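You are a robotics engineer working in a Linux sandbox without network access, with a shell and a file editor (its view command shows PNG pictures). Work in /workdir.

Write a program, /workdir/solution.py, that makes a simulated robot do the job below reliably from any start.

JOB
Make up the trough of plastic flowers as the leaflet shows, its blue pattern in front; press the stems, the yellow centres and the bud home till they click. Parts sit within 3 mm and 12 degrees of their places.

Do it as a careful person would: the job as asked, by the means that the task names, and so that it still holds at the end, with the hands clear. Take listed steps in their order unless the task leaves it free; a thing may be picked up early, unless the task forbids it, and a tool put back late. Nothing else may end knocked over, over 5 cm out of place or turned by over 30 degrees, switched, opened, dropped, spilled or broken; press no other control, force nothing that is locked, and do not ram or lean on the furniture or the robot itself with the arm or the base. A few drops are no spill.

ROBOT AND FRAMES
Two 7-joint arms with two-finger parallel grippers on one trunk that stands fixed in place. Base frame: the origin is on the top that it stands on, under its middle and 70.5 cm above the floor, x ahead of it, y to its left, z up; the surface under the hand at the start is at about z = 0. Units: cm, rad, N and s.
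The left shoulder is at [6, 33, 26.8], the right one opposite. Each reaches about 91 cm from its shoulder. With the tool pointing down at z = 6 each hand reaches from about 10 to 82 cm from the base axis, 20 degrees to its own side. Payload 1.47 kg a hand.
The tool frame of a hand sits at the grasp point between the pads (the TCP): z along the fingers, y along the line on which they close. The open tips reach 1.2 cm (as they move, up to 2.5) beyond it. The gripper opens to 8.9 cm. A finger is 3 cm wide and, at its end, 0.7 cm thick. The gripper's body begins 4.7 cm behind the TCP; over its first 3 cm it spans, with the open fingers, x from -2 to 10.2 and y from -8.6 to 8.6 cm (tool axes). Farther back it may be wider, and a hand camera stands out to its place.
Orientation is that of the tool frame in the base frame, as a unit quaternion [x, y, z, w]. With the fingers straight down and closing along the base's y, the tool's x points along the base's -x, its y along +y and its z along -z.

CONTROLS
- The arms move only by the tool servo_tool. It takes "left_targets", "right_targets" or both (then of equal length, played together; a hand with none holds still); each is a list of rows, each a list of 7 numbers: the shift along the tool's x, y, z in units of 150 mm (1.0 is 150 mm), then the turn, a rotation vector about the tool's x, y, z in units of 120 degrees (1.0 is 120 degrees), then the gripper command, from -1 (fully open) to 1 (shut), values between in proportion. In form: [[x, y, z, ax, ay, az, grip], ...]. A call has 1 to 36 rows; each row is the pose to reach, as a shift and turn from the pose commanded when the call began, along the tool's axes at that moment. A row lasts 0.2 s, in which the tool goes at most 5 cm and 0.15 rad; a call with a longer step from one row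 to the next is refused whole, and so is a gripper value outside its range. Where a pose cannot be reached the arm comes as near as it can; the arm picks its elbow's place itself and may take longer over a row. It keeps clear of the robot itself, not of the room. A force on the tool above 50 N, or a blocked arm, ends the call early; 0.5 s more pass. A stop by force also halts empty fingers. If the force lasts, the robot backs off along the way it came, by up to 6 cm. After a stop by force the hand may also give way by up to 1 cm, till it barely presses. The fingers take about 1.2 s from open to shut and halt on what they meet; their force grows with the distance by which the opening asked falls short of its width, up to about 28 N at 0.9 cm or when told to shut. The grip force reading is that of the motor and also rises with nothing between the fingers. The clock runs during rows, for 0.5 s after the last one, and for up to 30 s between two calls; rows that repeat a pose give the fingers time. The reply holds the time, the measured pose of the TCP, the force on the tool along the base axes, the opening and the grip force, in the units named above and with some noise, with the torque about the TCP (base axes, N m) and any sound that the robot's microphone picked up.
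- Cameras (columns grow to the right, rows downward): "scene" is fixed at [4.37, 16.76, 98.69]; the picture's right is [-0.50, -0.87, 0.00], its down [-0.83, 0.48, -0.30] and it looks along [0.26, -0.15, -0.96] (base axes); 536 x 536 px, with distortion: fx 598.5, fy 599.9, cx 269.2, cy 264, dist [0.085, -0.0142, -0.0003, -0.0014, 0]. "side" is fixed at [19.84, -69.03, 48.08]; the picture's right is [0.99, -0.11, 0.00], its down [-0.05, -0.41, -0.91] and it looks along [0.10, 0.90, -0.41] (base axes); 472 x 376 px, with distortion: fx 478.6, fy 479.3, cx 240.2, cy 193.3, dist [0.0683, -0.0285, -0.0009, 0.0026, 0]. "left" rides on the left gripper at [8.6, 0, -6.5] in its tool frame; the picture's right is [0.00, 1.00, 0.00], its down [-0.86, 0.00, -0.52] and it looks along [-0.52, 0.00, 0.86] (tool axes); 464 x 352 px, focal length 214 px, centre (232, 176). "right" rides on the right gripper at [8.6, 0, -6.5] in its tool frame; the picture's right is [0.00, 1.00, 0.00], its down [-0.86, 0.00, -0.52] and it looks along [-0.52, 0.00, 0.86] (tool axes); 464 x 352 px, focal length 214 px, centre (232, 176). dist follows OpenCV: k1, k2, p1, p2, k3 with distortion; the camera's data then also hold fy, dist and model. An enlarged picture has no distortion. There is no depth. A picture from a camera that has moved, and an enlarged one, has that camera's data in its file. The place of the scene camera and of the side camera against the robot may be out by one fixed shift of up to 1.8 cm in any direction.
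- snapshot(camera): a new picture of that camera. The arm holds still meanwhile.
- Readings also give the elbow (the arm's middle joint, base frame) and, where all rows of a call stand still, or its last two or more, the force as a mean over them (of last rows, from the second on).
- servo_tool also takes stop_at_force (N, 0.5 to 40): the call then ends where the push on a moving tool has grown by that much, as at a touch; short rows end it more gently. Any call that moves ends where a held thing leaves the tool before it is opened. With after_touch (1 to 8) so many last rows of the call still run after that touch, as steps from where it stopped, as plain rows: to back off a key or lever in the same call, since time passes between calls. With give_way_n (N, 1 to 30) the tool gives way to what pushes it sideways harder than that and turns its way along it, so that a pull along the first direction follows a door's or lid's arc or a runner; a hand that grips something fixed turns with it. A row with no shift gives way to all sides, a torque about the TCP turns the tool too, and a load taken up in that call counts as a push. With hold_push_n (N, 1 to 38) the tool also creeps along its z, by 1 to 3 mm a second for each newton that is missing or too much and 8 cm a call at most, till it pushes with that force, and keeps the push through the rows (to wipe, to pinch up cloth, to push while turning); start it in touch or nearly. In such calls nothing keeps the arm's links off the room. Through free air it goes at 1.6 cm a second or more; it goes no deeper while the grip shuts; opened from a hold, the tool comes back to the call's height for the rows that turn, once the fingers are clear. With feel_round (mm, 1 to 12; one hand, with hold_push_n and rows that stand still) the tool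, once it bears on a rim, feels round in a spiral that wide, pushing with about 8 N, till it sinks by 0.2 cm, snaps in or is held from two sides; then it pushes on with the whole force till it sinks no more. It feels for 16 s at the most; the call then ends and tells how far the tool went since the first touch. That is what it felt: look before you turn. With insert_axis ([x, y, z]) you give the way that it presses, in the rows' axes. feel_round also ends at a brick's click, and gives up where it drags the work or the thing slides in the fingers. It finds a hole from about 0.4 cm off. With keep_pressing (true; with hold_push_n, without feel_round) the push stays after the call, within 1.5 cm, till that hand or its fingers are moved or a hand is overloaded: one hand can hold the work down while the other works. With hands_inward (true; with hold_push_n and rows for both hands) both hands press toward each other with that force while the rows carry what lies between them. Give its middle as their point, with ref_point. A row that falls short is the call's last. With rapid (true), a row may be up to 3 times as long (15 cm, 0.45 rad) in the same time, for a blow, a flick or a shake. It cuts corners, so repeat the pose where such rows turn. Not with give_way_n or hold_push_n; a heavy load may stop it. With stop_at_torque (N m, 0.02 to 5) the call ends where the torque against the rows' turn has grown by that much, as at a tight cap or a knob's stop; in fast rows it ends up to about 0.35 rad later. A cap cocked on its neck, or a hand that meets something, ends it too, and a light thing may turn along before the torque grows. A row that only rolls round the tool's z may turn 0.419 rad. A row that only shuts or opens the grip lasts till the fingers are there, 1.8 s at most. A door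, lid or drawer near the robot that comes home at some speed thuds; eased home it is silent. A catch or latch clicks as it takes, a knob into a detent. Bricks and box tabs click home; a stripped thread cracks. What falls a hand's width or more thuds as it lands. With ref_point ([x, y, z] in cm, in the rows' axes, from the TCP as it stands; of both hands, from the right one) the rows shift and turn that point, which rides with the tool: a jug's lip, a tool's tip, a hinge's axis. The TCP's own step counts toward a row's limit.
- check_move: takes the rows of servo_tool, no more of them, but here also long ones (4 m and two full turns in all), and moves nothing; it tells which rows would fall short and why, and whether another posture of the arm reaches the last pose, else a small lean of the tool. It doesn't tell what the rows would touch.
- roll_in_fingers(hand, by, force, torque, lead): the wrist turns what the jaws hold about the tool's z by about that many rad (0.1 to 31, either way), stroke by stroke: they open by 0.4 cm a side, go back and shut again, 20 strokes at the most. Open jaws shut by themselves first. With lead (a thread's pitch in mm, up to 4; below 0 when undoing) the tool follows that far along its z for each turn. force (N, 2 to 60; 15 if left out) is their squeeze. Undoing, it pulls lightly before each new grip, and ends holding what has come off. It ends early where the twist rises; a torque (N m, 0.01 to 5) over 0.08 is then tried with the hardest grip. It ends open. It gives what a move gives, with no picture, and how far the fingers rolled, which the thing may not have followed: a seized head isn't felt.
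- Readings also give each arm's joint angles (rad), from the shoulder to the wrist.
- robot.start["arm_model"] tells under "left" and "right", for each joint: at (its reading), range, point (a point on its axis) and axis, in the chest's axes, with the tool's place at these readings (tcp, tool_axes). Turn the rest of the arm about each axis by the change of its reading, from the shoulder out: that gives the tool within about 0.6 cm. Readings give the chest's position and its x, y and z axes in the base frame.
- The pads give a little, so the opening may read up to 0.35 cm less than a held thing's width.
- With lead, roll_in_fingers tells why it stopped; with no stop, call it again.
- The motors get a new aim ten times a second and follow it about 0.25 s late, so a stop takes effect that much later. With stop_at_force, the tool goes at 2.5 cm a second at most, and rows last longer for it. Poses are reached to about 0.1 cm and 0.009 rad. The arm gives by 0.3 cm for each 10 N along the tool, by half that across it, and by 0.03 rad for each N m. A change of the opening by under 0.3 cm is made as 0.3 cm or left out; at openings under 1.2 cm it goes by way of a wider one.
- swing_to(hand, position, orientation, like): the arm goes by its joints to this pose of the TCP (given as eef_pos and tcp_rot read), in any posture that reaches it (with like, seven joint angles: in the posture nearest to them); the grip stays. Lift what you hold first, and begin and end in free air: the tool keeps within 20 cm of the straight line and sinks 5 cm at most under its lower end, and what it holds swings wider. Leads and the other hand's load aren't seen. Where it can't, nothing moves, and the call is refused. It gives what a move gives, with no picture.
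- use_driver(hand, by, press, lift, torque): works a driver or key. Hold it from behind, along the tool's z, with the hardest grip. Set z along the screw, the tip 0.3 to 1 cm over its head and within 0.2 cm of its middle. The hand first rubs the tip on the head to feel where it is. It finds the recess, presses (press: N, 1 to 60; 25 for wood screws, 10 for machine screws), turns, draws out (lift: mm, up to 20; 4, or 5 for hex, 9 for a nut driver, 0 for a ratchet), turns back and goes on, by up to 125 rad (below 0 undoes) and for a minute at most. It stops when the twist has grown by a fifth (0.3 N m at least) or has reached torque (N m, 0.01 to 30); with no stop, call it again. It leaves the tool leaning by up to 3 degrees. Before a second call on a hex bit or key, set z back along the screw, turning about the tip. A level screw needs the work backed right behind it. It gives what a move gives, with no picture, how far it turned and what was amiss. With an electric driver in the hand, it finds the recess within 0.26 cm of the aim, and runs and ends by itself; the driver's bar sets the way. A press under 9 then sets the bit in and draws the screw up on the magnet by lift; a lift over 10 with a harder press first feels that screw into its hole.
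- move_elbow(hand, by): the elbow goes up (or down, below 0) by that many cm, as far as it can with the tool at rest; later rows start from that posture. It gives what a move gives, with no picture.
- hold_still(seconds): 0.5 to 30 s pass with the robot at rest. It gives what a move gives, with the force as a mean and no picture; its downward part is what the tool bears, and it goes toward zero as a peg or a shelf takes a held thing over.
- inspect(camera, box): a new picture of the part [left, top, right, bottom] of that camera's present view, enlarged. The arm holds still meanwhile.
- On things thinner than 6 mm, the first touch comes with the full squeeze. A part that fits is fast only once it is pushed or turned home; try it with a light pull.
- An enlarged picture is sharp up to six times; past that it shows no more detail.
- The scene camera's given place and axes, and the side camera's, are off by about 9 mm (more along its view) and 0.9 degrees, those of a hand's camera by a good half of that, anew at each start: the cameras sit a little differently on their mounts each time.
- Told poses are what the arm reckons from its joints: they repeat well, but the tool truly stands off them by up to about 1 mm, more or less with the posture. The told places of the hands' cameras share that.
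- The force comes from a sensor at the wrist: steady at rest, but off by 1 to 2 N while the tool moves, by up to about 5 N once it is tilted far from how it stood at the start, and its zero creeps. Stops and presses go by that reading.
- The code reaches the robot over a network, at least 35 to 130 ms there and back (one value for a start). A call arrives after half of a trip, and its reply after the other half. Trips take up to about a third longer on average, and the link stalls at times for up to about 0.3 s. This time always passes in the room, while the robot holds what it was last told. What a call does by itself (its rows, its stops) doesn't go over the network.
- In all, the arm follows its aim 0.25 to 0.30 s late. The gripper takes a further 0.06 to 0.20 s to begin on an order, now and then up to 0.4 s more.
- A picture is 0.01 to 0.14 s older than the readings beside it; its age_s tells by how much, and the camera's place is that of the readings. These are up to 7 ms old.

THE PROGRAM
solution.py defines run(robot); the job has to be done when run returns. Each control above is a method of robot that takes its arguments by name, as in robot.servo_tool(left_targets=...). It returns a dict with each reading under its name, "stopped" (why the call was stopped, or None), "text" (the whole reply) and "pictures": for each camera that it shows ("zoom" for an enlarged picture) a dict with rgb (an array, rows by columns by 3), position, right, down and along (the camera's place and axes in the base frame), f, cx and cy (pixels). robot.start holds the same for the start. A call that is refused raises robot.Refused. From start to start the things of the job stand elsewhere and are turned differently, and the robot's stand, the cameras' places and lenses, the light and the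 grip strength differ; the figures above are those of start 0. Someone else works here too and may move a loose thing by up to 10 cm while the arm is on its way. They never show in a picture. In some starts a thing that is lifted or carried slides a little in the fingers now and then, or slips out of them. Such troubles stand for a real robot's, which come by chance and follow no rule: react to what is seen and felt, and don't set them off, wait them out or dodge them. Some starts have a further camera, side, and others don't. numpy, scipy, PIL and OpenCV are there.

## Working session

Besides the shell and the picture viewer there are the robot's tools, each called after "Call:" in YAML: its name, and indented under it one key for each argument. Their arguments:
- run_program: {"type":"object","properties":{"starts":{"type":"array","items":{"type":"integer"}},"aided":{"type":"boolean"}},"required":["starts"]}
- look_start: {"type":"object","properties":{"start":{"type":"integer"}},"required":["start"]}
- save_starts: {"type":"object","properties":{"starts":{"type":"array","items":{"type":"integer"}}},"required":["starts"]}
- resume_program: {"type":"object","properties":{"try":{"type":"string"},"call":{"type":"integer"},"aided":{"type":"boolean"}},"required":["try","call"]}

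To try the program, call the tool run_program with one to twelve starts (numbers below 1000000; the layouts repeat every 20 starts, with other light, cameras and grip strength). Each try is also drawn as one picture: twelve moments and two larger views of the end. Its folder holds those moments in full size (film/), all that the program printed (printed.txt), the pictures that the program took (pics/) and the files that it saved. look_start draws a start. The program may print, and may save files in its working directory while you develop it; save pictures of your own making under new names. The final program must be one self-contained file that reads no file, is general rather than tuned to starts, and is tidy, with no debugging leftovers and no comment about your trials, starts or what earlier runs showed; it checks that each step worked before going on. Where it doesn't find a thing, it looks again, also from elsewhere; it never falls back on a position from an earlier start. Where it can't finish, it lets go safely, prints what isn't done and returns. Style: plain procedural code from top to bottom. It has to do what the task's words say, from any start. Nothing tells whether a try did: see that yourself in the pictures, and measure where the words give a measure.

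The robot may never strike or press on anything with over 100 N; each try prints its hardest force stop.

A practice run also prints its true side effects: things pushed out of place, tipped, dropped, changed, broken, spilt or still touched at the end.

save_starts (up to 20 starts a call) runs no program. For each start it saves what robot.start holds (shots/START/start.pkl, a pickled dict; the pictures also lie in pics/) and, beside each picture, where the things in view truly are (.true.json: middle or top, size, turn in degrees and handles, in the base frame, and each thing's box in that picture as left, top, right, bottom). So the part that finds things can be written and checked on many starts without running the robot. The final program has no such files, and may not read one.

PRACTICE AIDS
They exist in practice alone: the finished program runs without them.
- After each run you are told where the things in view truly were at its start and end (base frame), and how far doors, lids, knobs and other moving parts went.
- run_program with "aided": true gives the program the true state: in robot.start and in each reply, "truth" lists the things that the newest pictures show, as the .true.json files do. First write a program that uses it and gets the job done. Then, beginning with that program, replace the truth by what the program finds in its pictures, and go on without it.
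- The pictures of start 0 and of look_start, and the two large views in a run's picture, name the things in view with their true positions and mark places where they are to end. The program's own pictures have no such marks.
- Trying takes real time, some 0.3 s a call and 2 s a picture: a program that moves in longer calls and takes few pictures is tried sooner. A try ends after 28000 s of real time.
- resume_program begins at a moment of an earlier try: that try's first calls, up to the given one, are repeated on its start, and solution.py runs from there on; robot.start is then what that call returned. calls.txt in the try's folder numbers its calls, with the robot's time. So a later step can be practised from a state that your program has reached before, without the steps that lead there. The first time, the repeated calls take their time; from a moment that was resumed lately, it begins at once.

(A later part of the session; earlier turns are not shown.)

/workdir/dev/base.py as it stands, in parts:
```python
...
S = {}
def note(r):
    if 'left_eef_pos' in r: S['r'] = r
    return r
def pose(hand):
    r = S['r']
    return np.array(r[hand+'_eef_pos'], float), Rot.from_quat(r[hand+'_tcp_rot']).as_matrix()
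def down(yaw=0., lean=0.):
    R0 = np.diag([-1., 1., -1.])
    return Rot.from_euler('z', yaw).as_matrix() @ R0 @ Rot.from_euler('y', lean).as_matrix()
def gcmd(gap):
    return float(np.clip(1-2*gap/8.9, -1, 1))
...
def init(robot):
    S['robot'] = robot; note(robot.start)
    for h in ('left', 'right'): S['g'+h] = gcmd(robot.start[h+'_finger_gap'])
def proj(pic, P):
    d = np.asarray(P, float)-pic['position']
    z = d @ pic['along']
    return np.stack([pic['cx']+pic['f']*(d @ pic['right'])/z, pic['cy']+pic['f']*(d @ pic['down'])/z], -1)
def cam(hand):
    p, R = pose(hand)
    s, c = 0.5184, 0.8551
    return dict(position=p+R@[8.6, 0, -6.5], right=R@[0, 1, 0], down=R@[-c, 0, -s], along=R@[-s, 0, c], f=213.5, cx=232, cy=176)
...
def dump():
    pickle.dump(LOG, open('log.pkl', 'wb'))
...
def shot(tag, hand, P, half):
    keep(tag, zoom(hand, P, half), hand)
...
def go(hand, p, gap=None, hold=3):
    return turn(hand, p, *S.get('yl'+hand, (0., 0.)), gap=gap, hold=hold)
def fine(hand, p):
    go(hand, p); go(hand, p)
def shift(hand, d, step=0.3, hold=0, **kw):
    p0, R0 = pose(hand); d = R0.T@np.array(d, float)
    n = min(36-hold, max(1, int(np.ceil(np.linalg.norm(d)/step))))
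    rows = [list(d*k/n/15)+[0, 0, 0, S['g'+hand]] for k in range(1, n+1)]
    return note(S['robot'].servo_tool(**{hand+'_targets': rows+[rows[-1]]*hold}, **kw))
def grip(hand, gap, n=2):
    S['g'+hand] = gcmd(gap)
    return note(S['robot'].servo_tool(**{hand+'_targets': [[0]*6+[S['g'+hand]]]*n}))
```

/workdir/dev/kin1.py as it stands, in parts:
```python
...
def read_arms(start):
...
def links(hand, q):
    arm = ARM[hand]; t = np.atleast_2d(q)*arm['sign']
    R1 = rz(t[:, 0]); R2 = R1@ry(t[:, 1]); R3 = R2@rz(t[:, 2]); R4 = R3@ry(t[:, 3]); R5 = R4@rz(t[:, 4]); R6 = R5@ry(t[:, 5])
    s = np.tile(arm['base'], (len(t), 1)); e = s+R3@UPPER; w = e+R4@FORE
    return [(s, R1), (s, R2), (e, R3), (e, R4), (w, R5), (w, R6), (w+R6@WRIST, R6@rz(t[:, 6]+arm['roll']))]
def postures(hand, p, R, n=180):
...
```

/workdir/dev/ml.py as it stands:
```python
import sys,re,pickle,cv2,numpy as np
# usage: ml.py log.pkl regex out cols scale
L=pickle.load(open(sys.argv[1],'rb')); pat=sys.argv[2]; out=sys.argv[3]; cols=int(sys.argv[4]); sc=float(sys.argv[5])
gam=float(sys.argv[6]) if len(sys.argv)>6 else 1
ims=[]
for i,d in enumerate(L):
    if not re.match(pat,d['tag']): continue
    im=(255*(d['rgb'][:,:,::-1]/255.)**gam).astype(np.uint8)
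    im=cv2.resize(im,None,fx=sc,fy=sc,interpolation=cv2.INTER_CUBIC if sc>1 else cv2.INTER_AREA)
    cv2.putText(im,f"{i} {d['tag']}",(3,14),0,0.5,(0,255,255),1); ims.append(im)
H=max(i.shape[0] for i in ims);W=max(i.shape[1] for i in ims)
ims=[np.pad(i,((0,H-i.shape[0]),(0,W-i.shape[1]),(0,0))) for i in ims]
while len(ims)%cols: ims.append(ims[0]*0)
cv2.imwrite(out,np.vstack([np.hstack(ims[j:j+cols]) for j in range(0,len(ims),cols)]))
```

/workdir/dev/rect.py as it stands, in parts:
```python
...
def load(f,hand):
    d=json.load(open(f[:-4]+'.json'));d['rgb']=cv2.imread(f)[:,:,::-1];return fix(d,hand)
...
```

View /workdir/dev/v.png

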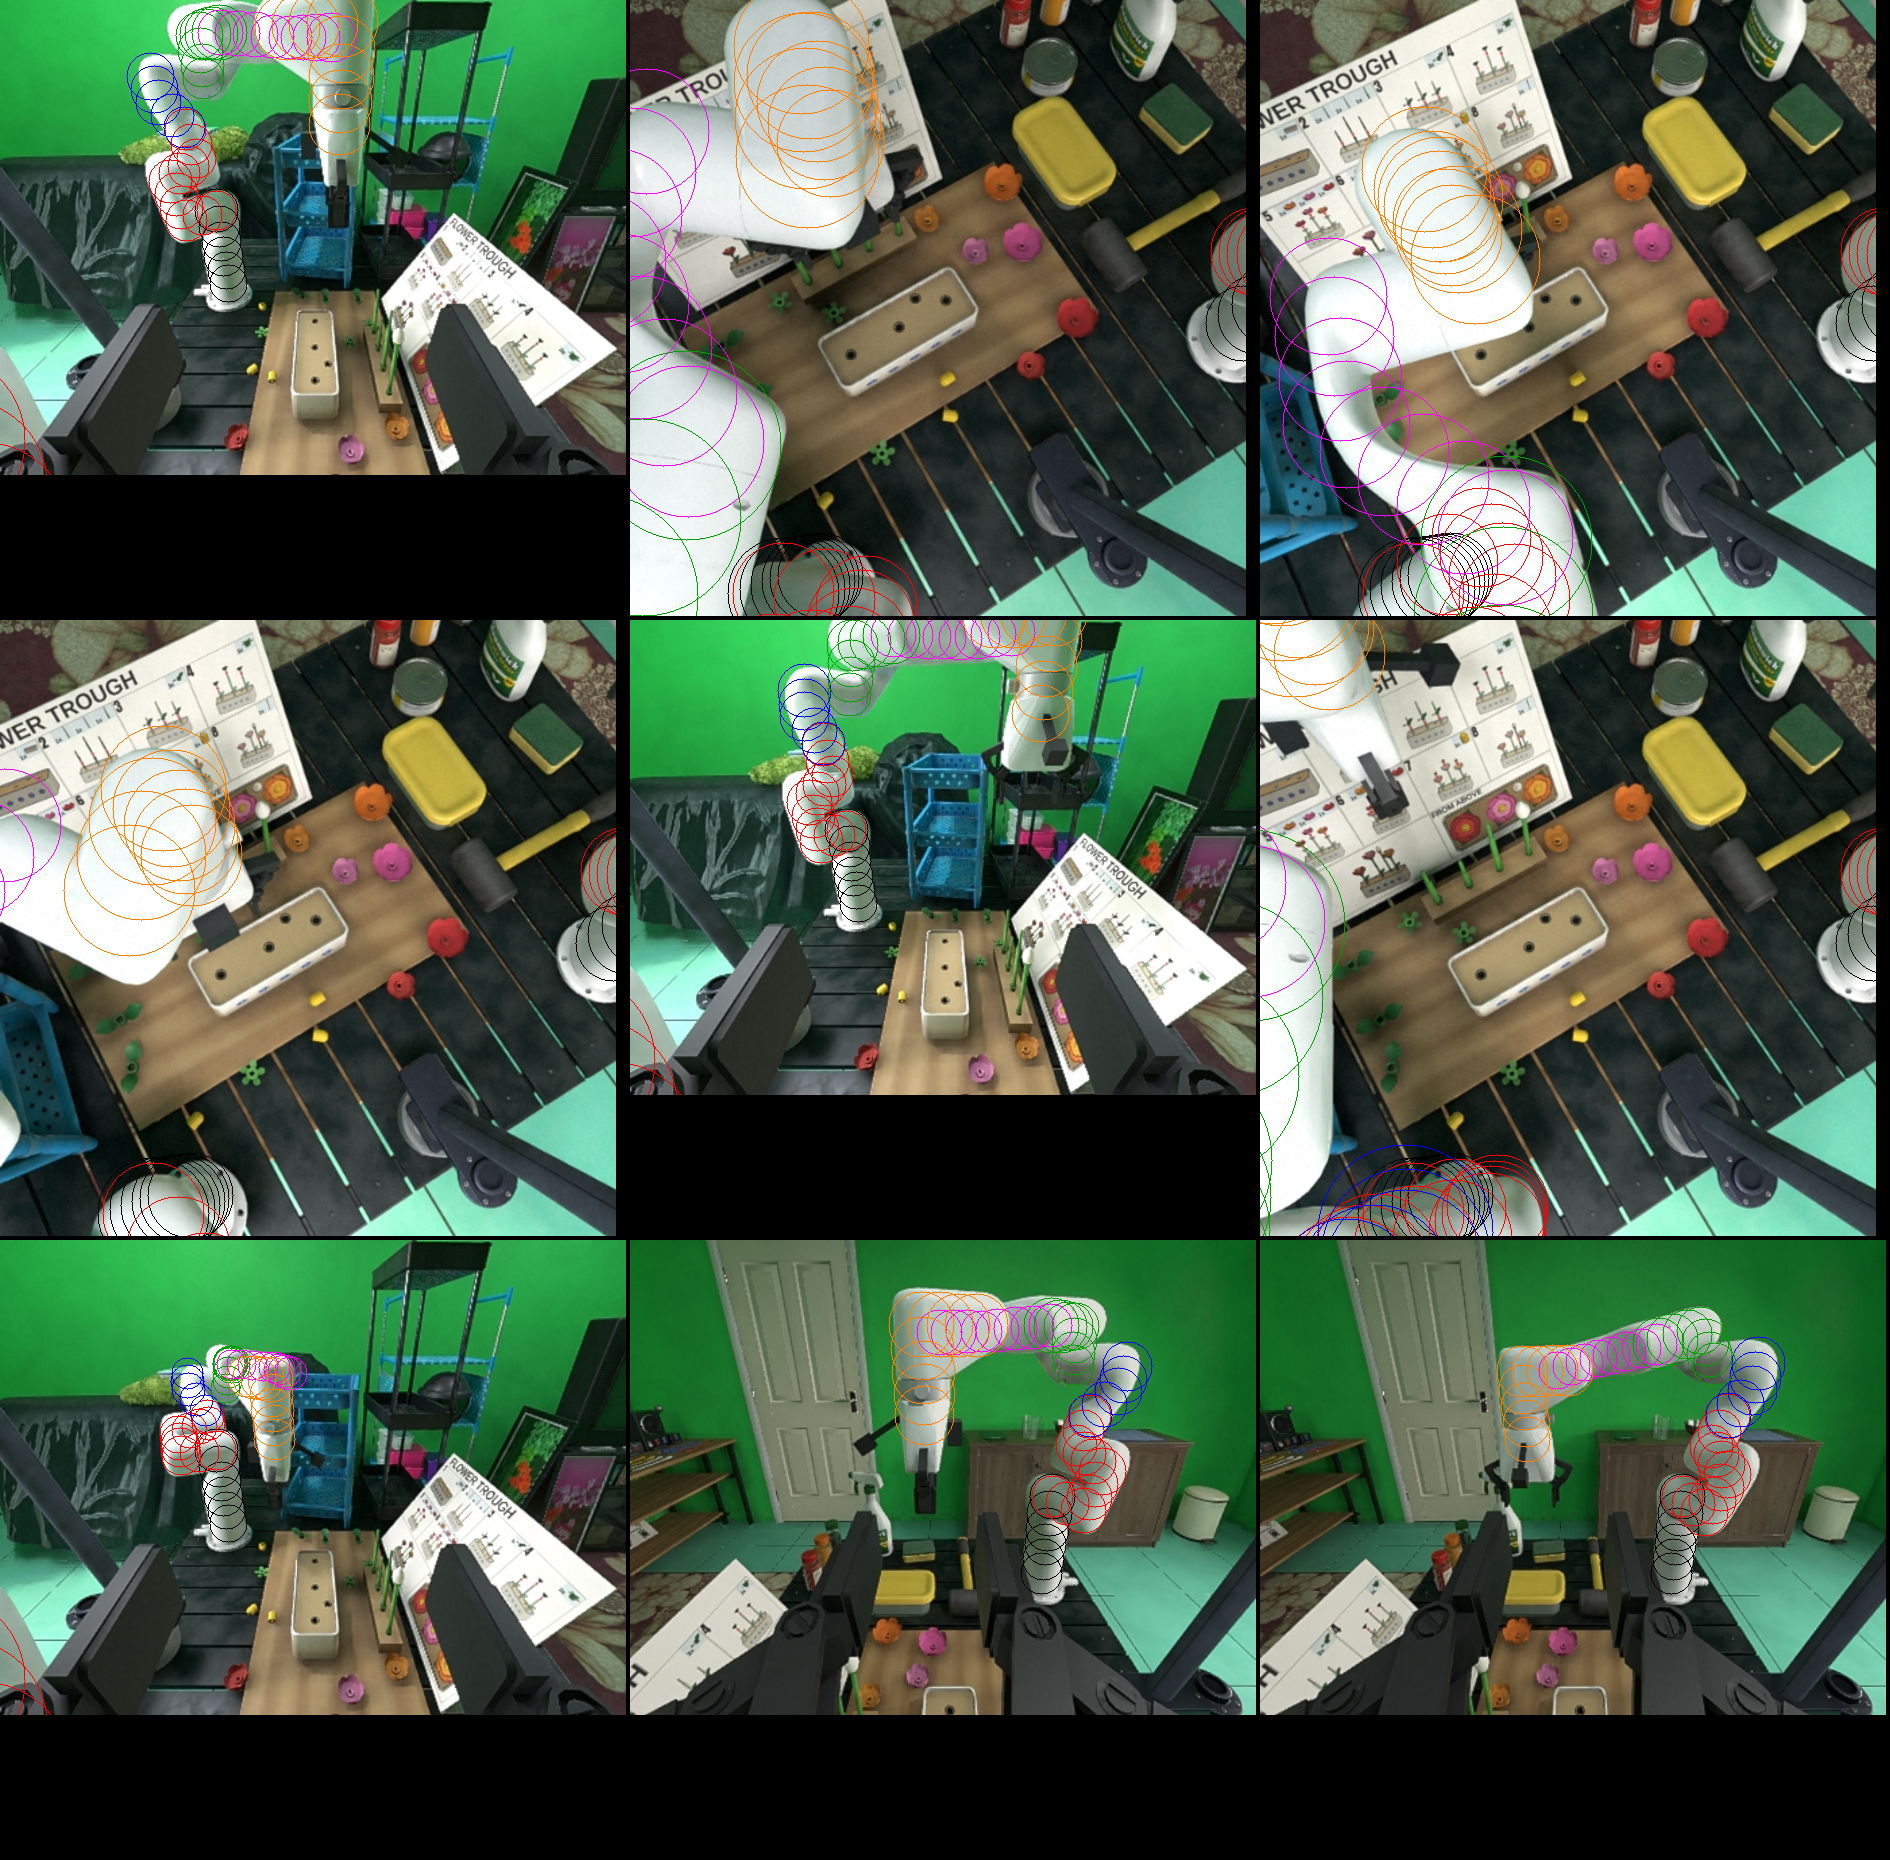

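View /workdir/dev/v2.png

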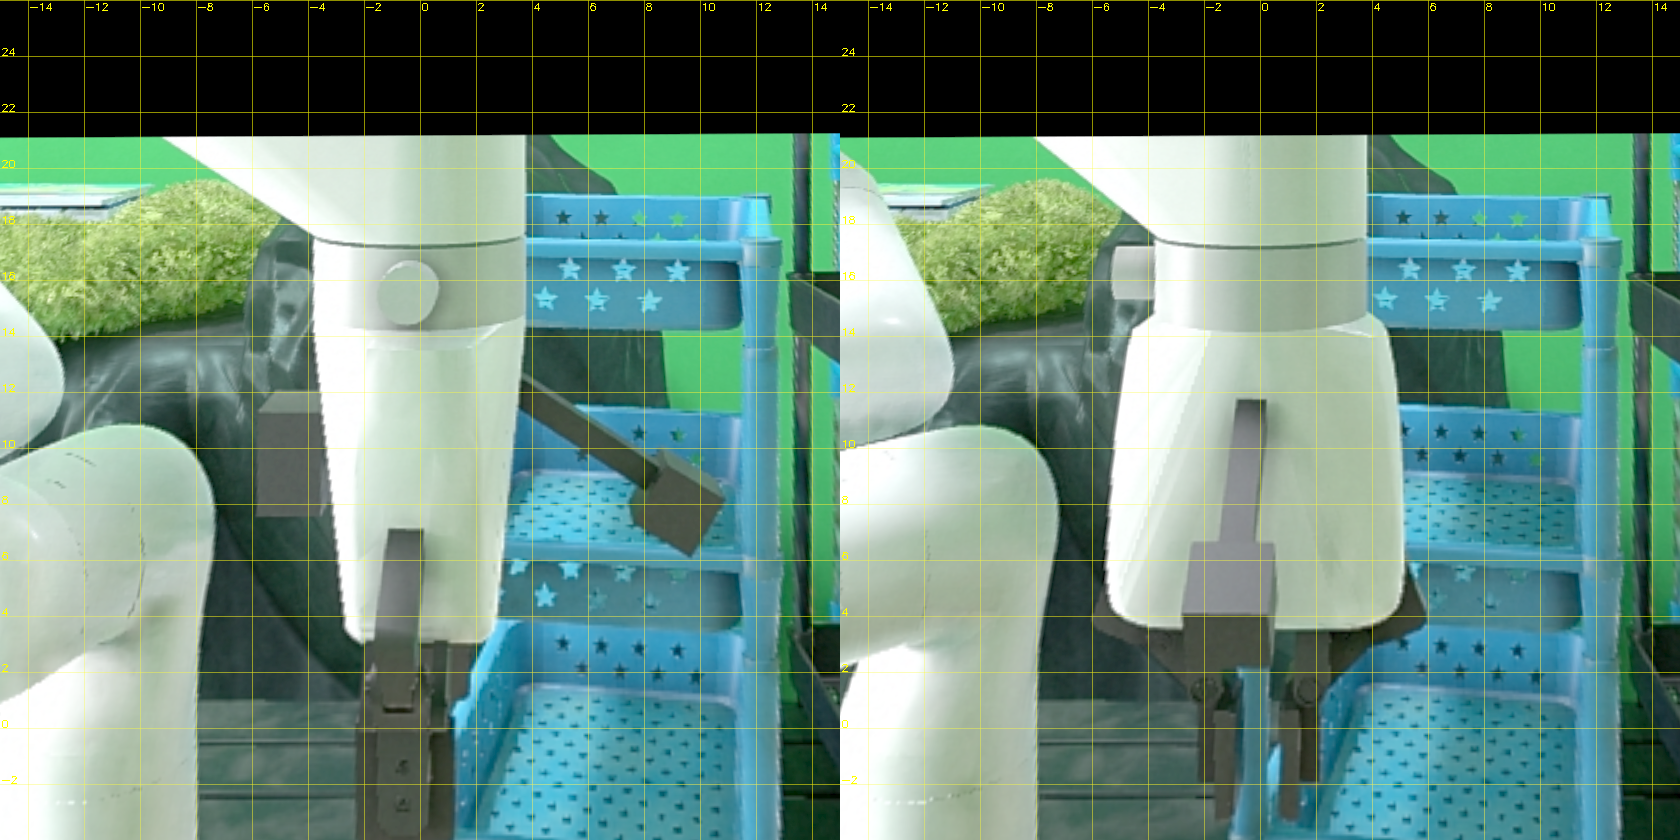

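```bash
cd /workdir; cat > dev/plan0.py <<'E'
def rod(k,pts,r):
    out=[]
    for a,b in zip(pts[:-1],pts[1:]):
        a,b=np.array(a,float),np.array(b,float);n=int(np.ceil(np.linalg.norm(b-a)/(0.9*r)))
        out+=[(k,*(a+(b-a)*i/n),r) for i in range(n+1)]
    return out
HULL=np.array(rod(1,[(0,0,0),(0,-8,0),(0,-8,9),(0,0,13),(0,0,20)],5.5)+rod(2,[(-5.25,0,-9),(-3,-5,-4),(0,-6,0)],5.5)+rod(3,[(0,6,0),(-7.75,3,3),(-7.75,0,16)],6)+rod(4,[(0,0,-18),(0,8,-9),(0,8,0),(0,-2,0)],4.7)+rod(5,[(0,0,0),(-7.6,0,0),(-7.6,0,9)],5)+rod(6,[(0,-2,-14),(0,-2,-6),(0,2,-6),(0,2,-14)],3.8)+rod(6,[(4,0,-12),(8.9,0,-7.5)],2.5))
def spheres(hand,q):
    F=links(hand,q);k=HULL[:,0].astype(int)
    c=HULL[:,1:4]*[1,1 if hand=='left' else -1,1]
    O=np.stack([f[0] for f in F],1)[:,k];R=np.stack([f[1] for f in F],1)[:,k]
    return O+np.einsum('nkij,kj->nki',R,c)
def room(x0,y0):
    B=[(-11,11.5,29.5,60,0,41),(12,35,33,60,0,100),(-10,22,-60,-30,0,7.5),(18,60,-70,-38,0,30),(19,24,-18,18,0,7),(23,28,-18,18,0,14),(27,36,-18,18,0,28),(-60,60,-90,90,-10,0.8)]
    B=np.array(B,float)+[x0,x0,y0,y0,0,0]
    S['boxes']=np.vstack([B,[-8,8,-6,6,0,100]])
def clear(hand,q):
    P=spheres(hand,q);B=S['boxes']
    d=np.maximum(B[:,0::2]-P[:,:,None],P[:,:,None]-B[:,1::2])
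    c=(np.linalg.norm(np.maximum(d,0),axis=3).min(2)-HULL[:,4]).min(1)
    o='left' if hand=='right' else 'right'
    Q=spheres(o,S['r'][o+'_joint angles'])[0]
    return np.minimum(c,(np.linalg.norm(P[:,:,None]-Q,axis=3)-HULL[:,4]-HULL[:,4:5]).min((1,2)))
def swing(hand,p,yaw,lean=0.,gap=None,low=0.):
    R=down(np.radians(yaw),np.radians(lean));p=np.array(p,float);Q=postures(hand,p,R,360)
    q0=np.array(S['r'][hand+'_joint angles'])
    if gap is not None and abs(gcmd(gap)-S['g'+hand])>0.01: grip(hand,gap,1)
    c=clear(hand,Q)
    cost=-np.minimum(c,7)+1.0*np.abs(Q[:,2])+0.7*np.abs(Q[:,4])+0.3*np.abs(Q-q0).sum(1)
    for i in np.argsort(cost)[:40]:
        cp=clear(hand,q0+(Q[i]-q0)*np.linspace(0,1,25)[:,None]).min()
        if cp>min(1.5,clear(hand,q0)[0]-0.3,c[i]-0.3): break
    else: raise Exception(f'no way {hand} {p} {yaw} {lean} {c.max()} {cp}')
    r=note(S['robot'].swing_to(hand=hand,position=list(map(float,p)),orientation=list(Rot.from_matrix(R).as_quat()),like=list(Q[i])))
    S['yl'+hand]=(yaw,lean)
    if r['stopped'] or c[i]<2 or np.abs(r[hand+'_joint angles']-Q[i]).max()>0.15: print('swing',hand,p,yaw,lean,'c',c[i].round(1),cp.round(1),'dq',(r[hand+'_joint angles']-Q[i]).round(2),r['stopped'])
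    return r
CAL={'left':[-0.137,0.599,-0.192],'right':[-0.548,0.447,0.88]}
def zoom(hand, P, half):
    c = cam(hand); c['position']=c['position']+pose(hand)[1]@CAL[hand]
    u = proj(c, P); z = (np.array(P)-c['position'])@c['along']
    h = min(c['f']*half/z,175); w = h*464/352
    u=np.clip(u,[w,h],[464-w,352-h])
    box = [int(u[0]-w), int(u[1]-h), int(u[0]+w), int(u[1]+h)]
    return note(S['robot'].inspect(camera=hand, box=box))['pictures']['zoom']
def watch(hand,P,dist,yaw,lean,up=0.):
    R = down(np.radians(yaw), np.radians(lean)); a = np.radians(31.2+up)
    return swing(hand, np.array(P)-R@([8.6, 0, -6.5]+dist*np.array([-np.sin(a), 0, np.cos(a)])), yaw, lean)
def brief(tag, hand):
    r = S['r']
    extra = [l for l in r['text'].split('\n') if l and not l.startswith(('left_', 'right_', 'chest', 'time', 'left joints', 'right joints'))]
    print(tag, r['time'], r[hand+'_eef_pos'], 'F', r[hand+'_contact_force'], 'gap', r[hand+'_finger_gap'], r[hand+'_grasp_force'], r['stopped'] or '', extra or '')
def start(robot,x0=30.5,y0=8):
    init(robot); np.set_printoptions(suppress=True,linewidth=200,precision=2)
    import base64
    read_arms(dict(arm_model=robot.start.get('arm_model') or MODEL,**{'chest position':robot.start['chest position']})); room(x0,y0)
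E
python - <<'E'
import pickle
s=pickle.load(open('/workdir/shots/0/start.pkl','rb'))
import json,numpy as np
open('/workdir/dev/plan0.py','a').write('MODEL='+json.dumps(s['arm_model'],default=lambda a:np.asarray(a).tolist())+'\n')
E
cat > dev/t6.py <<'E'
def run(robot):
    start(robot); L='left'; Rr='right'
    try:
        watch(Rr,[30.5,8,12],28,-60,50,up=15)
        for name,y,top,ty in (('long',5.5,18.6,8),('med',15.5,15.6,0.5),('short',10.5,12.6,15.5)):
            yaw=270 if name!='med' else 180
            swing(L,[44,y,27],yaw,gap=3)
            fine(L,[44.03,y-0.04,top-5.5+2.45]); grip(L,0); brief('grip',L)
            shift(L,[0,0,5],step=0.5,stop_at_force=15); brief('lift',L)
            go(L,[44,y,top+18]); swing(L,[30.5,ty,top+18],270 if name!='med' else 90)
            ln=top-0.8
            fine(L,[30.55,ty-0.07,7.6+ln-5.5+2.45]); brief('hover',L)
            shot(name+'h',L,[30.5,ty,7.6],2); shot(name+'h',Rr,[30.5,ty,8.6],3)
            shift(L,[0,0,-5.4],step=0.15,stop_at_force=3); brief('touch',L)
            for k in range(16):
                shift(L,[0,0,-0.12],hold=2); brief('  push',L)
                if S['r']['left_contact_force'][2]>36: break
            shot(name+'in',Rr,[30.5,ty,9],3)
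            grip(L,3); brief('open',L)
            go(L,[30.5,ty,32])
            shot(name+'out',Rr,[30.5,ty,14],9)
    finally: dump()
E
cat dev/base.py dev/kin1.py dev/plan0.py dev/t6.py > solution.py
```

```text
(no output)
```

Call:
run_program:
  starts: [0]

```text
start 0: the program crashed; ended at 0 s after 0 calls; force stops 0; side effects: none; picture: runs/011_start0/film.png
truly, at the start (base frame, cm): white flower trough middle [30.5, 8.0, 4.2], turned -90.0 degrees; leaf pair middle [26.8, 32.0, 1.7], turned -34.0 degrees; green calyx middle [17.7, 18.4, 0.6], turned -109.0 degrees; large red petal cup middle [19.7, -15.1, 2.0], turned 63.0 degrees; small red petal cup middle [17.5, -5.8, 1.1], turned -162.0 degrees; leaf pair middle [33.5, 30.5, 1.7], turned -90.0 degrees; green calyx middle [38.6, 14.6, 1.4], turned 44.0 degrees; large pink petal cup middle [33.5, -14.8, 2.0], turned -90.0 degrees; small pink petal cup middle [36.1, -8.1, 1.8], turned -5.0 degrees; leaf pair middle [42.5, 30.5, 1.7], turned -90.0 degrees; green calyx middle [44.1, 20.6, 1.4], turned -63.0 degrees; large orange petal cup middle [43.4, -17.5, 2.0], turned 9.0 degrees; small orange petal cup middle [44.3, -4.6, 1.8], turned 23.0 degrees; short green stem middle [44.0, 10.5, 6.7], turned 0.0 degrees; yellow flower centre middle [16.3, 27.9, 0.8], turned -163.0 degrees; long green stem middle [44.0, 5.5, 9.7], turned 0.0 degrees
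truly, at the end (base frame, cm): white flower trough middle [30.5, 8.0, 4.2], turned -90.0 degrees; leaf pair middle [26.8, 32.0, 1.7], turned -34.0 degrees; green calyx middle [17.7, 18.4, 0.6], turned -109.0 degrees; large red petal cup middle [19.7, -15.1, 2.0], turned 63.0 degrees; small red petal cup middle [17.5, -5.8, 1.1], turned -162.0 degrees; leaf pair middle [33.5, 30.5, 1.7], turned -90.0 degrees; green calyx middle [38.6, 14.6, 1.4], turned 44.0 degrees; large pink petal cup middle [33.5, -14.8, 2.0], turned -90.0 degrees; small pink petal cup middle [36.1, -8.1, 1.8], turned -5.0 degrees; leaf pair middle [42.5, 30.5, 1.7], turned -90.0 degrees; green calyx middle [44.1, 20.6, 1.4], turned -63.0 degrees; large orange petal cup middle [43.4, -17.5, 2.0], turned 9.0 degrees; small orange petal cup middle [44.3, -4.6, 1.8], turned 23.0 degrees; short green stem middle [44.0, 10.5, 6.7], turned 0.0 degrees; yellow flower centre middle [16.3, 27.9, 0.8], turned -163.0 degrees; long green stem middle [44.0, 5.5, 9.7], turned 0.0 degrees
e>
          ~~~~~~~~~~~~~~^^^^^^^^^^^^^^^
  File "<frozen runpy>", line 294, in run_path
  File "<frozen runpy>", line 98, in _run_module_code
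  File "<frozen runpy>", line 88, in _run_code
  File "solution.py", line 200, in <module>
    MODEL={"left": {"at": [1.06413, -0.40492, -0.38537, 2.0375, -0.1494, 1.48178, -2.42042], "range": [[-3.05433, 3.05433], [-2.02458, 2.05949], [-3.05433, 3.05433], [-0.05236, 3.15905], [-3.05433, 3.05433], [-1.65806, 3.10669], [-3.05433, 3.05433]], "point": [[6.0, 33.0, 0.0], [6.0, 33.0, 0.0], [0.4, 43.09, 26.93], [4.3, 40.14, 28.85], [31.2, 18.05, 33.49], [31.2, 18.05, 33.49], [36.92, 13.03, 23.8]], "axis": [[0.0, 0.0, -1.0], [0.8744, 0.4852, 0.0], [0.1911, -0.3444, -0.9192], [0.6427, 0.7517, -0.148], [-0.7486, 0.6573, 0.0875], [0.6598, 0.7514, 0.0002], [-0.0011, 0.0007, 1.0]], "slides": [false, false, false, false, false, false, false], "tcp": [36.94, 13.02, 8.82], "tool_axes": [[-1.0, -0.0006, -0.0011], [-0.0006, 1.0, -0.0007], [0.0011, -0.0007, -1.0]]}, "right": {"at": [1.04074, -0.36006, -0.35779, 1.99439, -0.12427, 1.48597, -2.42688], "range": [[-3.05433, 3.05433], [-2.02458, 2.05949], [-3.05433, 3.05433], [-0.05236, 3.15905], [-3.05433, 3.05433], [-1.65806, 3.10669], [-3.05433, 3.05433]], "point": [[6.0, -33.0, 0.0], [6.0, -33.0, 0.0], [0.78, -41.91, 27.43], [4.69, -38.86, 29.16], [31.59, -16.8, 33.95], [31.59, -16.8, 33.95], [37.34, -11.82, 24.25]], "axis": [[0.0, 0.0, 1.0], [-0.8627, 0.5057, 0.0], [-0.1781, -0.3039, 0.9359], [-0.6424, 0.7564, 0.1234], [0.7527, 0.653, -0.0839], [-0.6553, 0.7554, -0.0002], [0.0008, 0.0004, -1.0]], "slides": [false, false, false, false, false, false, false], "tcp": [37.35, -11.81, 9.27], "tool_axes": [[-1.0, 0.0002, -0.0008], [0.0002, 1.0, 0.0004], [0.0008, 0.0004, -1.0]]}}
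                                                                                                                                                                                                                                                                                                                                                                                                                                                                                                                                                                                                                       ^^^^^
NameError: name 'false' is not defined. Did you mean: 'False'?
```

```bash
cd /workdir; sed -i 's/false/False/g' dev/plan0.py; cat dev/base.py dev/kin1.py dev/plan0.py dev/t6.py > solution.py; python solution.py && echo ok
```

```text
ok
```

Call:
run_program:
  starts: [0]
  aided: true

```text
start 0: the program crashed; ended at 4 s after 2 calls; force stops 0; side effects: none; picture: runs/012_start0/film.png
truly, at the start (base frame, cm): white flower trough middle [30.5, 8.0, 4.2], turned -90.0 degrees; leaf pair middle [26.8, 32.0, 1.7], turned -34.0 degrees; green calyx middle [17.7, 18.4, 0.6], turned -109.0 degrees; large red petal cup middle [19.7, -15.1, 2.0], turned 63.0 degrees; small red petal cup middle [17.5, -5.8, 1.1], turned -162.0 degrees; leaf pair middle [33.5, 30.5, 1.7], turned -90.0 degrees; green calyx middle [38.6, 14.6, 1.4], turned 44.0 degrees; large pink petal cup middle [33.5, -14.8, 2.0], turned -90.0 degrees; small pink petal cup middle [36.1, -8.1, 1.8], turned -5.0 degrees; leaf pair middle [42.5, 30.5, 1.7], turned -90.0 degrees; green calyx middle [44.1, 20.6, 1.4], turned -63.0 degrees; large orange petal cup middle [43.4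, -17.5, 2.0], turned 9.0 degrees; small orange petal cup middle [44.3, -4.6, 1.8], turned 23.0 degrees; short green stem middle [44.0, 10.5, 6.7], turned 0.0 degrees; yellow flower centre middle [16.3, 27.9, 0.8], turned -163.0 degrees; long green stem middle [44.0, 5.5, 9.7], turned 0.0 degrees
truly, at the end (base frame, cm): white flower trough middle [30.5, 8.0, 4.2], turned -90.0 degrees; leaf pair middle [26.8, 32.0, 1.7], turned -34.0 degrees; green calyx middle [17.7, 18.4, 0.6], turned -109.0 degrees; large red petal cup middle [19.7, -15.1, 2.0], turned 63.0 degrees; small red petal cup middle [17.5, -5.8, 1.1], turned -162.0 degrees; leaf pair middle [33.5, 30.5, 1.7], turned -90.0 degrees; green calyx middle [38.6, 14.6, 1.4], turned 44.0 degrees; large pink petal cup middle [33.5, -14.8, 2.0], turned -90.0 degrees; small pink petal cup middle [36.1, -8.1, 1.8], turned -5.0 degrees; leaf pair middle [42.5, 30.5, 1.7], turned -90.0 degrees; green calyx middle [44.1, 20.6, 1.4], turned -63.0 degrees; large orange petal cup middle [43.4, -17.5, 2.0], turned 9.0 degrees; small orange petal cup middle [44.3, -4.6, 1.8], turned 23.0 degrees; short green stem middle [44.0, 10.5, 6.7], turned 0.0 degrees; yellow flower centre middle [16.3, 27.9, 0.8], turned -163.0 degrees; long green stem middle [44.0, 5.5, 9.7], turned 0.0 degrees
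swing right [31.7   5.92 29.17] -60 50 c 1.1 1.1 dq [-0.  0.  0. -0. -0.  0.  0.] None
Traceback (most recent call last):
  File "solution.py", line 207, in run
    swing(L,[44,y,27],yaw,gap=3)
    ~~~~~^^^^^^^^^^^^^^^^^^^^^^^
  File "solution.py", line 176, in swing
    else: raise Exception(f'no way {hand} {p} {yaw} {lean} {c.max()} {cp}')
          ^^^^^^^^^^^^^^^^^^^^^^^^^^^^^^^^^^^^^^^^^^^^^^^^^^^^^^^^^^^^^^^^^
Exception: no way left [44.   5.5 27. ] 270 0.0 -0.8131321424176079 -1.760291607337329
```

```bash
cd /workdir; cat > dev/dry.py <<'E'
import sys,pickle,runpy,numpy as np,os
from scipy.spatial.transform import Rotation as Rot
G=runpy.run_path('solution.py')
st=pickle.load(open(f'shots/{sys.argv[1] if len(sys.argv)>1 else 0}/start.pkl','rb'))
class Mock:
    Refused=type('Refused',(Exception,),{})
    def __init__(s): s.start=st; s.r={k:v for k,v in st.items() if k not in('pictures','arm_model')}; s.r['stopped']=None; s.r['text']=''
    def put(s,h,p,R,like):
        Q=G['postures'](h,p,R,1440)
        if not len(Q): print('UNREACHABLE',h,p); return
        q=Q[np.argmin(((Q-like)**2).sum(1))]
        s.r=dict(s.r); s.r[h+'_eef_pos']=list(np.round(p,2)); s.r[h+'_tcp_rot']=list(Rot.from_matrix(R).as_quat()); s.r[h+'_joint angles']=list(q)
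    def swing_to(s,hand,position,orientation,like=None):
        s.put(hand,np.array(position),Rot.from_quat(orientation).as_matrix(),np.array(like)); s.r['time']+=3; return s.r
    def servo_tool(s,left_targets=None,right_targets=None,**kw):
        for h,rows in(('left',left_targets),('right',right_targets)):
            if rows is None: continue
            assert len(rows)<=36
            p0=np.array(s.r[h+'_eef_pos']);R0=Rot.from_quat(s.r[h+'_tcp_rot']).as_matrix();last=np.zeros(7)
            for row in map(np.array,rows):
                assert np.linalg.norm((row-last)[:3])*15<=5 and np.linalg.norm((row-last)[3:6])*2.0944<=0.15; last=row
                s.put(h,p0+R0@row[:3]*15,R0@Rot.from_rotvec(row[3:6]*2.0944).as_matrix(),np.array(s.r[h+'_joint angles']))
            s.r[h+'_finger_gap']=(1-row[6])*4.45; s.r['time']+=0.2*len(rows)+0.5
        return s.r
    def hold_still(s,seconds): return s.r
    def inspect(s,camera,box):
        assert 0<=box[0]<box[2]<=464 and 0<=box[1]<box[3]<=352,box
        return dict(pictures=dict(zoom=st['pictures'][camera]))
    def snapshot(s,camera): return dict(pictures={camera:st['pictures'][camera]})
os.chdir('/tmp'); G['run'](Mock())
E
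sed -i 's/watch(Rr,\[30.5,8,12\],28,-60,50,up=15)/swing(Rr,[30,-28,40],-180); swing(Rr,[30,-17,22],-270,-45)/' dev/t6.py; cat dev/base.py dev/kin1.py dev/plan0.py dev/t6.py > solution.py; python dev/dry.py | grep -v push
```

```text
grip 13.6 [np.float64(44.03), np.float64(5.46), np.float64(15.55)] F [0.0, 0.0, 0.0] gap 0.0 0.1  
lift 16.1 [np.float64(44.03), np.float64(5.46), np.float64(20.55)] F [0.0, 0.0, 0.0] gap 0.0 0.1  
hover 24.400000000000002 [np.float64(30.55), np.float64(7.93), np.float64(22.35)] F [0.0, 0.0, 0.0] gap 0.0 0.1  
touch 32.1 [np.float64(30.55), np.float64(7.93), np.float64(16.95)] F [0.0, 0.0, 0.0] gap 0.0 0.1  
open 50.60000000000002 [np.float64(30.55), np.float64(7.93), np.float64(15.03)] F [0.0, 0.0, 0.0] gap 3.0 0.1  
grip 59.80000000000002 [np.float64(44.03), np.float64(15.46), np.float64(12.55)] F [0.0, 0.0, 0.0] gap 0.0 0.1  
lift 62.30000000000002 [np.float64(44.03), np.float64(15.46), np.float64(17.55)] F [0.0, 0.0, 0.0] gap 0.0 0.1  
hover 70.60000000000002 [np.float64(30.55), np.float64(0.43), np.float64(19.35)] F [0.0, 0.0, 0.0] gap 0.0 0.1  
touch 78.30000000000003 [np.float64(30.55), np.float64(0.43), np.float64(13.95)] F [0.0, 0.0, 0.0] gap 0.0 0.1  
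open 96.79999999999994 [np.float64(30.55), np.float64(0.43), np.float64(12.03)] F [0.0, 0.0, 0.0] gap 3.0 0.1  
grip 106.19999999999993 [np.float64(44.03), np.float64(10.46), np.float64(9.55)] F [0.0, 0.0, 0.0] gap 0.0 0.1  
lift 108.69999999999993 [np.float64(44.03), np.float64(10.46), np.float64(14.55)] F [0.0, 0.0, 0.0] gap 0.0 0.1  
hover 116.99999999999993 [np.float64(30.55), np.float64(15.43), np.float64(16.35)] F [0.0, 0.0, 0.0] gap 0.0 0.1  
touch 124.69999999999993 [np.float64(30.55), np.float64(15.43), np.float64(10.95)] F [0.0, 0.0, 0.0] gap 0.0 0.1  
open 143.19999999999985 [np.float64(30.55), np.float64(15.43), np.float64(9.03)] F [0.0, 0.0, 0.0] gap 3.0 0.1  
```

```bash
cd /workdir; sed -i 's/top-5.5+2.45/top-4.8+2.45/; s/ln-5.5+2.45/ln-4.8+2.45/' dev/t6.py; cat dev/base.py dev/kin1.py dev/plan0.py dev/t6.py > solution.py
```

```text
(no output)
```

Call:
run_program:
  starts: [0]
  aided: true

```text
start 0: the program ran to its end; ended at 161 s after 99 calls; force stops 0; side effects: none; picture: runs/013_start0/film.png
truly, at the start (base frame, cm): white flower trough middle [30.5, 8.0, 4.2], turned -90.0 degrees; leaf pair middle [26.8, 32.0, 1.7], turned -34.0 degrees; green calyx middle [17.7, 18.4, 0.6], turned -109.0 degrees; large red petal cup middle [19.7, -15.1, 2.0], turned 63.0 degrees; small red petal cup middle [17.5, -5.8, 1.1], turned -162.0 degrees; leaf pair middle [33.5, 30.5, 1.7], turned -90.0 degrees; green calyx middle [38.6, 14.6, 1.4], turned 44.0 degrees; large pink petal cup middle [33.5, -14.8, 2.0], turned -90.0 degrees; small pink petal cup middle [36.1, -8.1, 1.8], turned -5.0 degrees; leaf pair middle [42.5, 30.5, 1.7], turned -90.0 degrees; green calyx middle [44.1, 20.6, 1.4], turned -63.0 degrees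; large orange petal cup middle [43.4, -17.5, 2.0], turned 9.0 degrees; small orange petal cup middle [44.3, -4.6, 1.8], turned 23.0 degrees; short green stem middle [44.0, 10.5, 6.7], turned 0.0 degrees; yellow flower centre middle [16.3, 27.9, 0.8], turned -163.0 degrees; long green stem middle [44.0, 5.5, 9.7], turned 0.0 degrees
truly, at the end (base frame, cm): white flower trough middle [30.7, 7.8, 4.2], turned -90.0 degrees; leaf pair middle [26.9, 31.9, 1.7], turned -34.0 degrees; green calyx middle [17.7, 18.4, 0.6], turned -109.0 degrees; large red petal cup middle [19.8, -15.2, 2.0], turned 63.0 degrees; small red petal cup middle [17.4, -5.8, 1.1], turned -161.0 degrees; leaf pair middle [33.6, 30.4, 1.7], turned -90.0 degrees; green calyx middle [38.7, 14.5, 1.4], turned 44.0 degrees; large pink petal cup middle [33.6, -14.9, 2.0], turned -90.0 degrees; small pink petal cup middle [36.2, -8.2, 1.8], turned -5.0 degrees; leaf pair middle [42.6, 30.4, 1.7], turned -90.0 degrees; green calyx middle [44.2, 20.5, 1.4], turned -63.0 degrees; large orange petal cup middle [43.5, -17.6, 2.0], turned 9.0 degrees; small orange petal cup middle [44.4, -4.7, 1.8], turned 23.0 degrees; short green stem middle [30.7, 15.3, 10.4], turned 1.0 degrees; yellow flower centre middle [16.3, 27.9, 0.8], turned -163.0 degrees; long green stem middle [30.7, 7.8, 13.4], turned 0.0 degrees
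 ] 90 0.0 1.3141156722298084 ap: 8.87
right_grasp_force: 0.0
right_joint angles: [0.026, -0.775, 0.003, 2.855, 0.859, 1.199, 1.211]
right_elbow: [-10.8, -33.4, 51.39]
left joints allow a turn about the tool's z of: [2.443, -3.84]
chest position: [0.01, -0.01, 26.8]
chest axes: [[1.0, 0.0, 0.0], [0.0, 1.0, 0.0], [0.0, 0.0, 1.0]]
grip 119.8 [44.0, 10.41, 10.19] F [-0.4, -0.1, 0.2] gap 0.84 28.2  
lift 122.5 [44.07, 10.39, 15.22] F [-0.2, 0.0, -0.2] gap 0.84 28.5  
hover 129.9 [30.56, 15.41, 17.0] F [-0.4, -0.1, 0.0] gap 0.84 27.3  
touch 135.3 [30.58, 15.39, 14.03] F [-0.3, -0.1, 0.6] gap 0.84 28.0 stopped in row 22 (left hand): the force on the tool changed by as much as was asked; the commanded pose now lies on the row's line, as far along as the tool got ["stopped in row 22 (left hand): the force on the tool changed by as much as was asked; the commanded pose now lies on the row's line, as far along as the tool got"]
  push 136.6 [30.6, 15.37, 14.03] F [-0.3, -0.1, 2.7] gap 0.84 28.0  
  push 137.8 [30.58, 15.38, 14.03] F [-0.3, -0.2, 4.6] gap 0.84 28.2  
  push 139.2 [30.66, 15.32, 14.02] F [-1.1, 0.7, 8.4] gap 0.84 29.0  
  push 140.4 [30.66, 15.32, 14.02] F [-1.0, 0.7, 8.3] gap 0.84 28.1  
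  push 141.7 [30.67, 15.3, 14.01] F [-1.4, 1.1, 12.1] gap 0.84 27.9  
  push 143.0 [30.69, 15.27, 14.01] F [-2.1, 1.7, 14.3] gap 0.84 28.1  
  push 144.4 [30.77, 15.28, 14.0] F [-3.4, 0.7, 16.2] gap 0.84 27.7  
  push 145.7 [30.76, 15.25, 13.99] F [-2.6, 1.6, 17.9] gap 0.84 27.7  
  push 147.0 [30.83, 15.18, 13.96] F [-3.7, 0.5, 19.6] gap 0.84 28.0  
  push 148.3 [30.75, 15.28, 13.85] F [-4.8, 1.7, 20.8] gap 0.84 27.8  ['heard: snap']
  push 149.6 [30.74, 15.25, 13.85] F [-4.4, 3.3, 22.7] gap 0.84 27.4  
  push 150.8 [30.78, 15.24, 13.74] F [-5.9, 2.3, 24.6] gap 0.84 28.3  
  push 152.1 [30.77, 15.21, 13.6] F [-5.6, 2.2, 23.2] gap 0.84 28.0  
  push 153.4 [30.79, 15.21, 13.56] F [-6.1, 2.0, 24.3] gap 0.84 27.9  
  push 154.7 [30.78, 15.21, 13.4] F [-6.4, 2.2, 24.8] gap 0.84 28.7  
  push 156.0 [30.81, 15.19, 13.29] F [-6.7, 2.1, 25.4] gap 0.84 28.1  
open 158.7 [30.72, 15.24, 13.28] F [-0.3, -0.1, 0.2] gap 2.99 0.0  
short left [30.5 15.5 32. ] 270 0.0 1.1555085460523438 p: 8.87
right_grasp_force: 0.0
right_joint angles: [0.026, -0.775, 0.003, 2.855, 0.859, 1.199, 1.211]
right_elbow: [-10.8, -33.4, 51.39]
left joints allow a turn about the tool's z of: [6.283, -1.745]
chest position: [0.01, -0.01, 26.8]
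chest axes: [[1.0, 0.0, 0.0], [0.0, 1.0, 0.0], [0.0, 0.0, 1.0]]
```

```bash
cd /workdir; grep -E '^(grip|lift|hover|touch|  push|open|short|swing|STOP)' runs/013_start0/printed.txt | cut -c1-135; python dev/ml.py runs/013_start0/log.pkl '.*' dev/v.png 4 0.9
```

```text
grip 19.3 [44.02, 5.4, 16.19] F [0.0, -0.1, 0.0] gap 0.84 28.0  
lift 22.2 [44.02, 5.44, 21.25] F [-0.3, -0.1, -0.2] gap 0.84 28.1  
hover 29.6 [30.54, 7.93, 23.09] F [-0.1, -0.1, 0.0] gap 0.84 27.5  
touch 35.1 [30.59, 7.87, 20.03] F [-0.5, -0.1, 0.9] gap 0.84 28.1 stopped in row 23 (left hand): the force on the tool changed by as mu
  push 36.4 [30.61, 7.85, 20.02] F [-0.5, -0.1, 2.7] gap 0.84 28.0  
  push 37.7 [30.63, 7.83, 20.02] F [-0.9, 0.3, 4.5] gap 0.84 28.0  
  push 39.0 [30.64, 7.89, 20.02] F [-0.9, -0.5, 6.0] gap 0.84 28.0  
  push 40.3 [30.69, 7.8, 20.0] F [-1.0, 0.9, 9.5] gap 0.84 27.7  
  push 41.6 [30.78, 7.78, 19.98] F [-1.3, 0.3, 11.1] gap 0.84 28.0  
  push 42.9 [30.74, 7.72, 19.99] F [-1.0, 0.6, 12.5] gap 0.84 28.2  
  push 44.1 [30.79, 7.7, 19.98] F [-1.3, 0.4, 14.1] gap 0.84 28.0  
  push 45.4 [30.79, 7.7, 19.97] F [-1.1, 0.3, 15.5] gap 0.84 28.0  
  push 46.7 [30.82, 7.68, 19.96] F [-1.2, 0.2, 17.2] gap 0.84 28.1  
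  push 48.0 [30.75, 7.69, 19.86] F [-3.8, 2.3, 19.1] gap 0.84 28.1  ['heard: snap']
  push 49.3 [30.75, 7.69, 19.86] F [-3.6, 2.8, 22.1] gap 0.84 27.7  
  push 50.6 [30.76, 7.68, 19.85] F [-4.2, 3.6, 24.1] gap 0.84 27.9  
  push 51.9 [30.78, 7.67, 19.78] F [-4.4, 3.5, 24.6] gap 0.84 28.1  
  push 53.2 [30.77, 7.65, 19.68] F [-4.5, 3.6, 24.8] gap 0.84 27.7  
  push 54.5 [30.79, 7.63, 19.6] F [-5.5, 1.9, 24.9] gap 0.84 27.5  
  push 55.8 [30.78, 7.6, 19.44] F [-4.3, 2.8, 25.2] gap 0.84 27.3  
open 58.4 [30.58, 7.78, 19.42] F [-0.1, -0.2, 0.0] gap 2.99 0.0  
short left [30.5  8.  32. ] 270 0.0 1.3034569421350295 p: 8.87
grip 69.0 [44.06, 15.49, 13.25] F [-0.2, -0.3, 0.0] gap 0.84 27.9  
lift 71.9 [44.09, 15.44, 18.28] F [-0.1, -0.4, -0.2] gap 0.84 28.0  
hover 79.7 [30.53, 0.45, 20.04] F [-0.3, -0.2, 0.0] gap 0.84 27.3  
touch 85.1 [30.59, 0.39, 17.04] F [-0.4, -0.2, 0.9] gap 0.84 27.9 stopped in row 22 (left hand): the force on the tool changed by as mu
  push 86.4 [30.55, 0.4, 17.04] F [-0.2, -0.1, 2.9] gap 0.84 28.1  
  push 87.7 [30.57, 0.37, 17.03] F [-0.7, 0.3, 4.6] gap 0.84 27.6  
  push 89.0 [30.55, 0.37, 17.03] F [-0.3, 0.4, 6.1] gap 0.84 27.6  
  push 90.3 [30.64, 0.32, 17.03] F [-0.7, 0.9, 9.7] gap 0.84 27.3  
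  push 91.5 [30.68, 0.3, 17.01] F [-1.1, 0.5, 11.2] gap 0.84 27.9  
  push 92.8 [30.68, 0.3, 17.0] F [-1.2, 0.5, 12.6] gap 0.84 28.2  
  push 94.1 [30.69, 0.28, 17.0] F [-1.4, 0.7, 14.4] gap 0.84 28.0  
  push 95.4 [30.72, 0.23, 17.0] F [-1.5, 0.5, 15.7] gap 0.84 27.2  
  push 96.7 [30.7, 0.18, 16.98] F [-1.1, 0.2, 17.0] gap 0.84 27.9  
  push 98.0 [30.62, 0.34, 16.87] F [-4.1, 5.7, 20.1] gap 0.84 27.5  ['heard: snap']
  push 99.3 [30.64, 0.34, 16.87] F [-5.2, 5.4, 21.8] gap 0.84 28.3  
  push 100.6 [30.66, 0.31, 16.8] F [-4.9, 5.5, 24.1] gap 0.84 28.1  
  push 101.9 [30.67, 0.29, 16.75] F [-4.8, 5.6, 24.3] gap 0.84 27.8  
  push 103.2 [30.67, 0.23, 16.6] F [-4.8, 5.2, 24.4] gap 0.84 28.5  
  push 104.5 [30.7, 0.21, 16.48] F [-4.9, 5.0, 24.6] gap 0.84 27.9  
  push 105.8 [30.68, 0.19, 16.39] F [-5.9, 4.3, 24.7] gap 0.84 27.8  
open 107.8 [30.73, 0.17, 16.39] F [-0.4, -0.2, 0.3] gap 2.99 0.1  
short left [30.5  0.5 32. ] 90 0.0 1.3141156722298084 ap: 8.87
grip 119.8 [44.0, 10.41, 10.19] F [-0.4, -0.1, 0.2] gap 0.84 28.2  
lift 122.5 [44.07, 10.39, 15.22] F [-0.2, 0.0, -0.2] gap 0.84 28.5  
hover 129.9 [30.56, 15.41, 17.0] F [-0.4, -0.1, 0.0] gap 0.84 27.3  
touch 135.3 [30.58, 15.39, 14.03] F [-0.3, -0.1, 0.6] gap 0.84 28.0 stopped in row 22 (left hand): the force on the tool changed by as 
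  push 136.6 [30.6, 15.37, 14.03] F [-0.3, -0.1, 2.7] gap 0.84 28.0  
  push 137.8 [30.58, 15.38, 14.03] F [-0.3, -0.2, 4.6] gap 0.84 28.2  
  push 139.2 [30.66, 15.32, 14.02] F [-1.1, 0.7, 8.4] gap 0.84 29.0  
  push 140.4 [30.66, 15.32, 14.02] F [-1.0, 0.7, 8.3] gap 0.84 28.1  
  push 141.7 [30.67, 15.3, 14.01] F [-1.4, 1.1, 12.1] gap 0.84 27.9  
  push 143.0 [30.69, 15.27, 14.01] F [-2.1, 1.7, 14.3] gap 0.84 28.1  
  push 144.4 [30.77, 15.28, 14.0] F [-3.4, 0.7, 16.2] gap 0.84 27.7  
  push 145.7 [30.76, 15.25, 13.99] F [-2.6, 1.6, 17.9] gap 0.84 27.7  
  push 147.0 [30.83, 15.18, 13.96] F [-3.7, 0.5, 19.6] gap 0.84 28.0  
  push 148.3 [30.75, 15.28, 13.85] F [-4.8, 1.7, 20.8] gap 0.84 27.8  ['heard: snap']
  push 149.6 [30.74, 15.25, 13.85] F [-4.4, 3.3, 22.7] gap 0.84 27.4  
  push 150.8 [30.78, 15.24, 13.74] F [-5.9, 2.3, 24.6] gap 0.84 28.3  
  push 152.1 [30.77, 15.21, 13.6] F [-5.6, 2.2, 23.2] gap 0.84 28.0  
  push 153.4 [30.79, 15.21, 13.56] F [-6.1, 2.0, 24.3] gap 0.84 27.9  
  push 154.7 [30.78, 15.21, 13.4] F [-6.4, 2.2, 24.8] gap 0.84 28.7  
  push 156.0 [30.81, 15.19, 13.29] F [-6.7, 2.1, 25.4] gap 0.84 28.1  
open 158.7 [30.72, 15.24, 13.28] F [-0.3, -0.1, 0.2] gap 2.99 0.0  
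short left [30.5 15.5 32. ] 270 0.0 1.1555085460523438 p: 8.87
```

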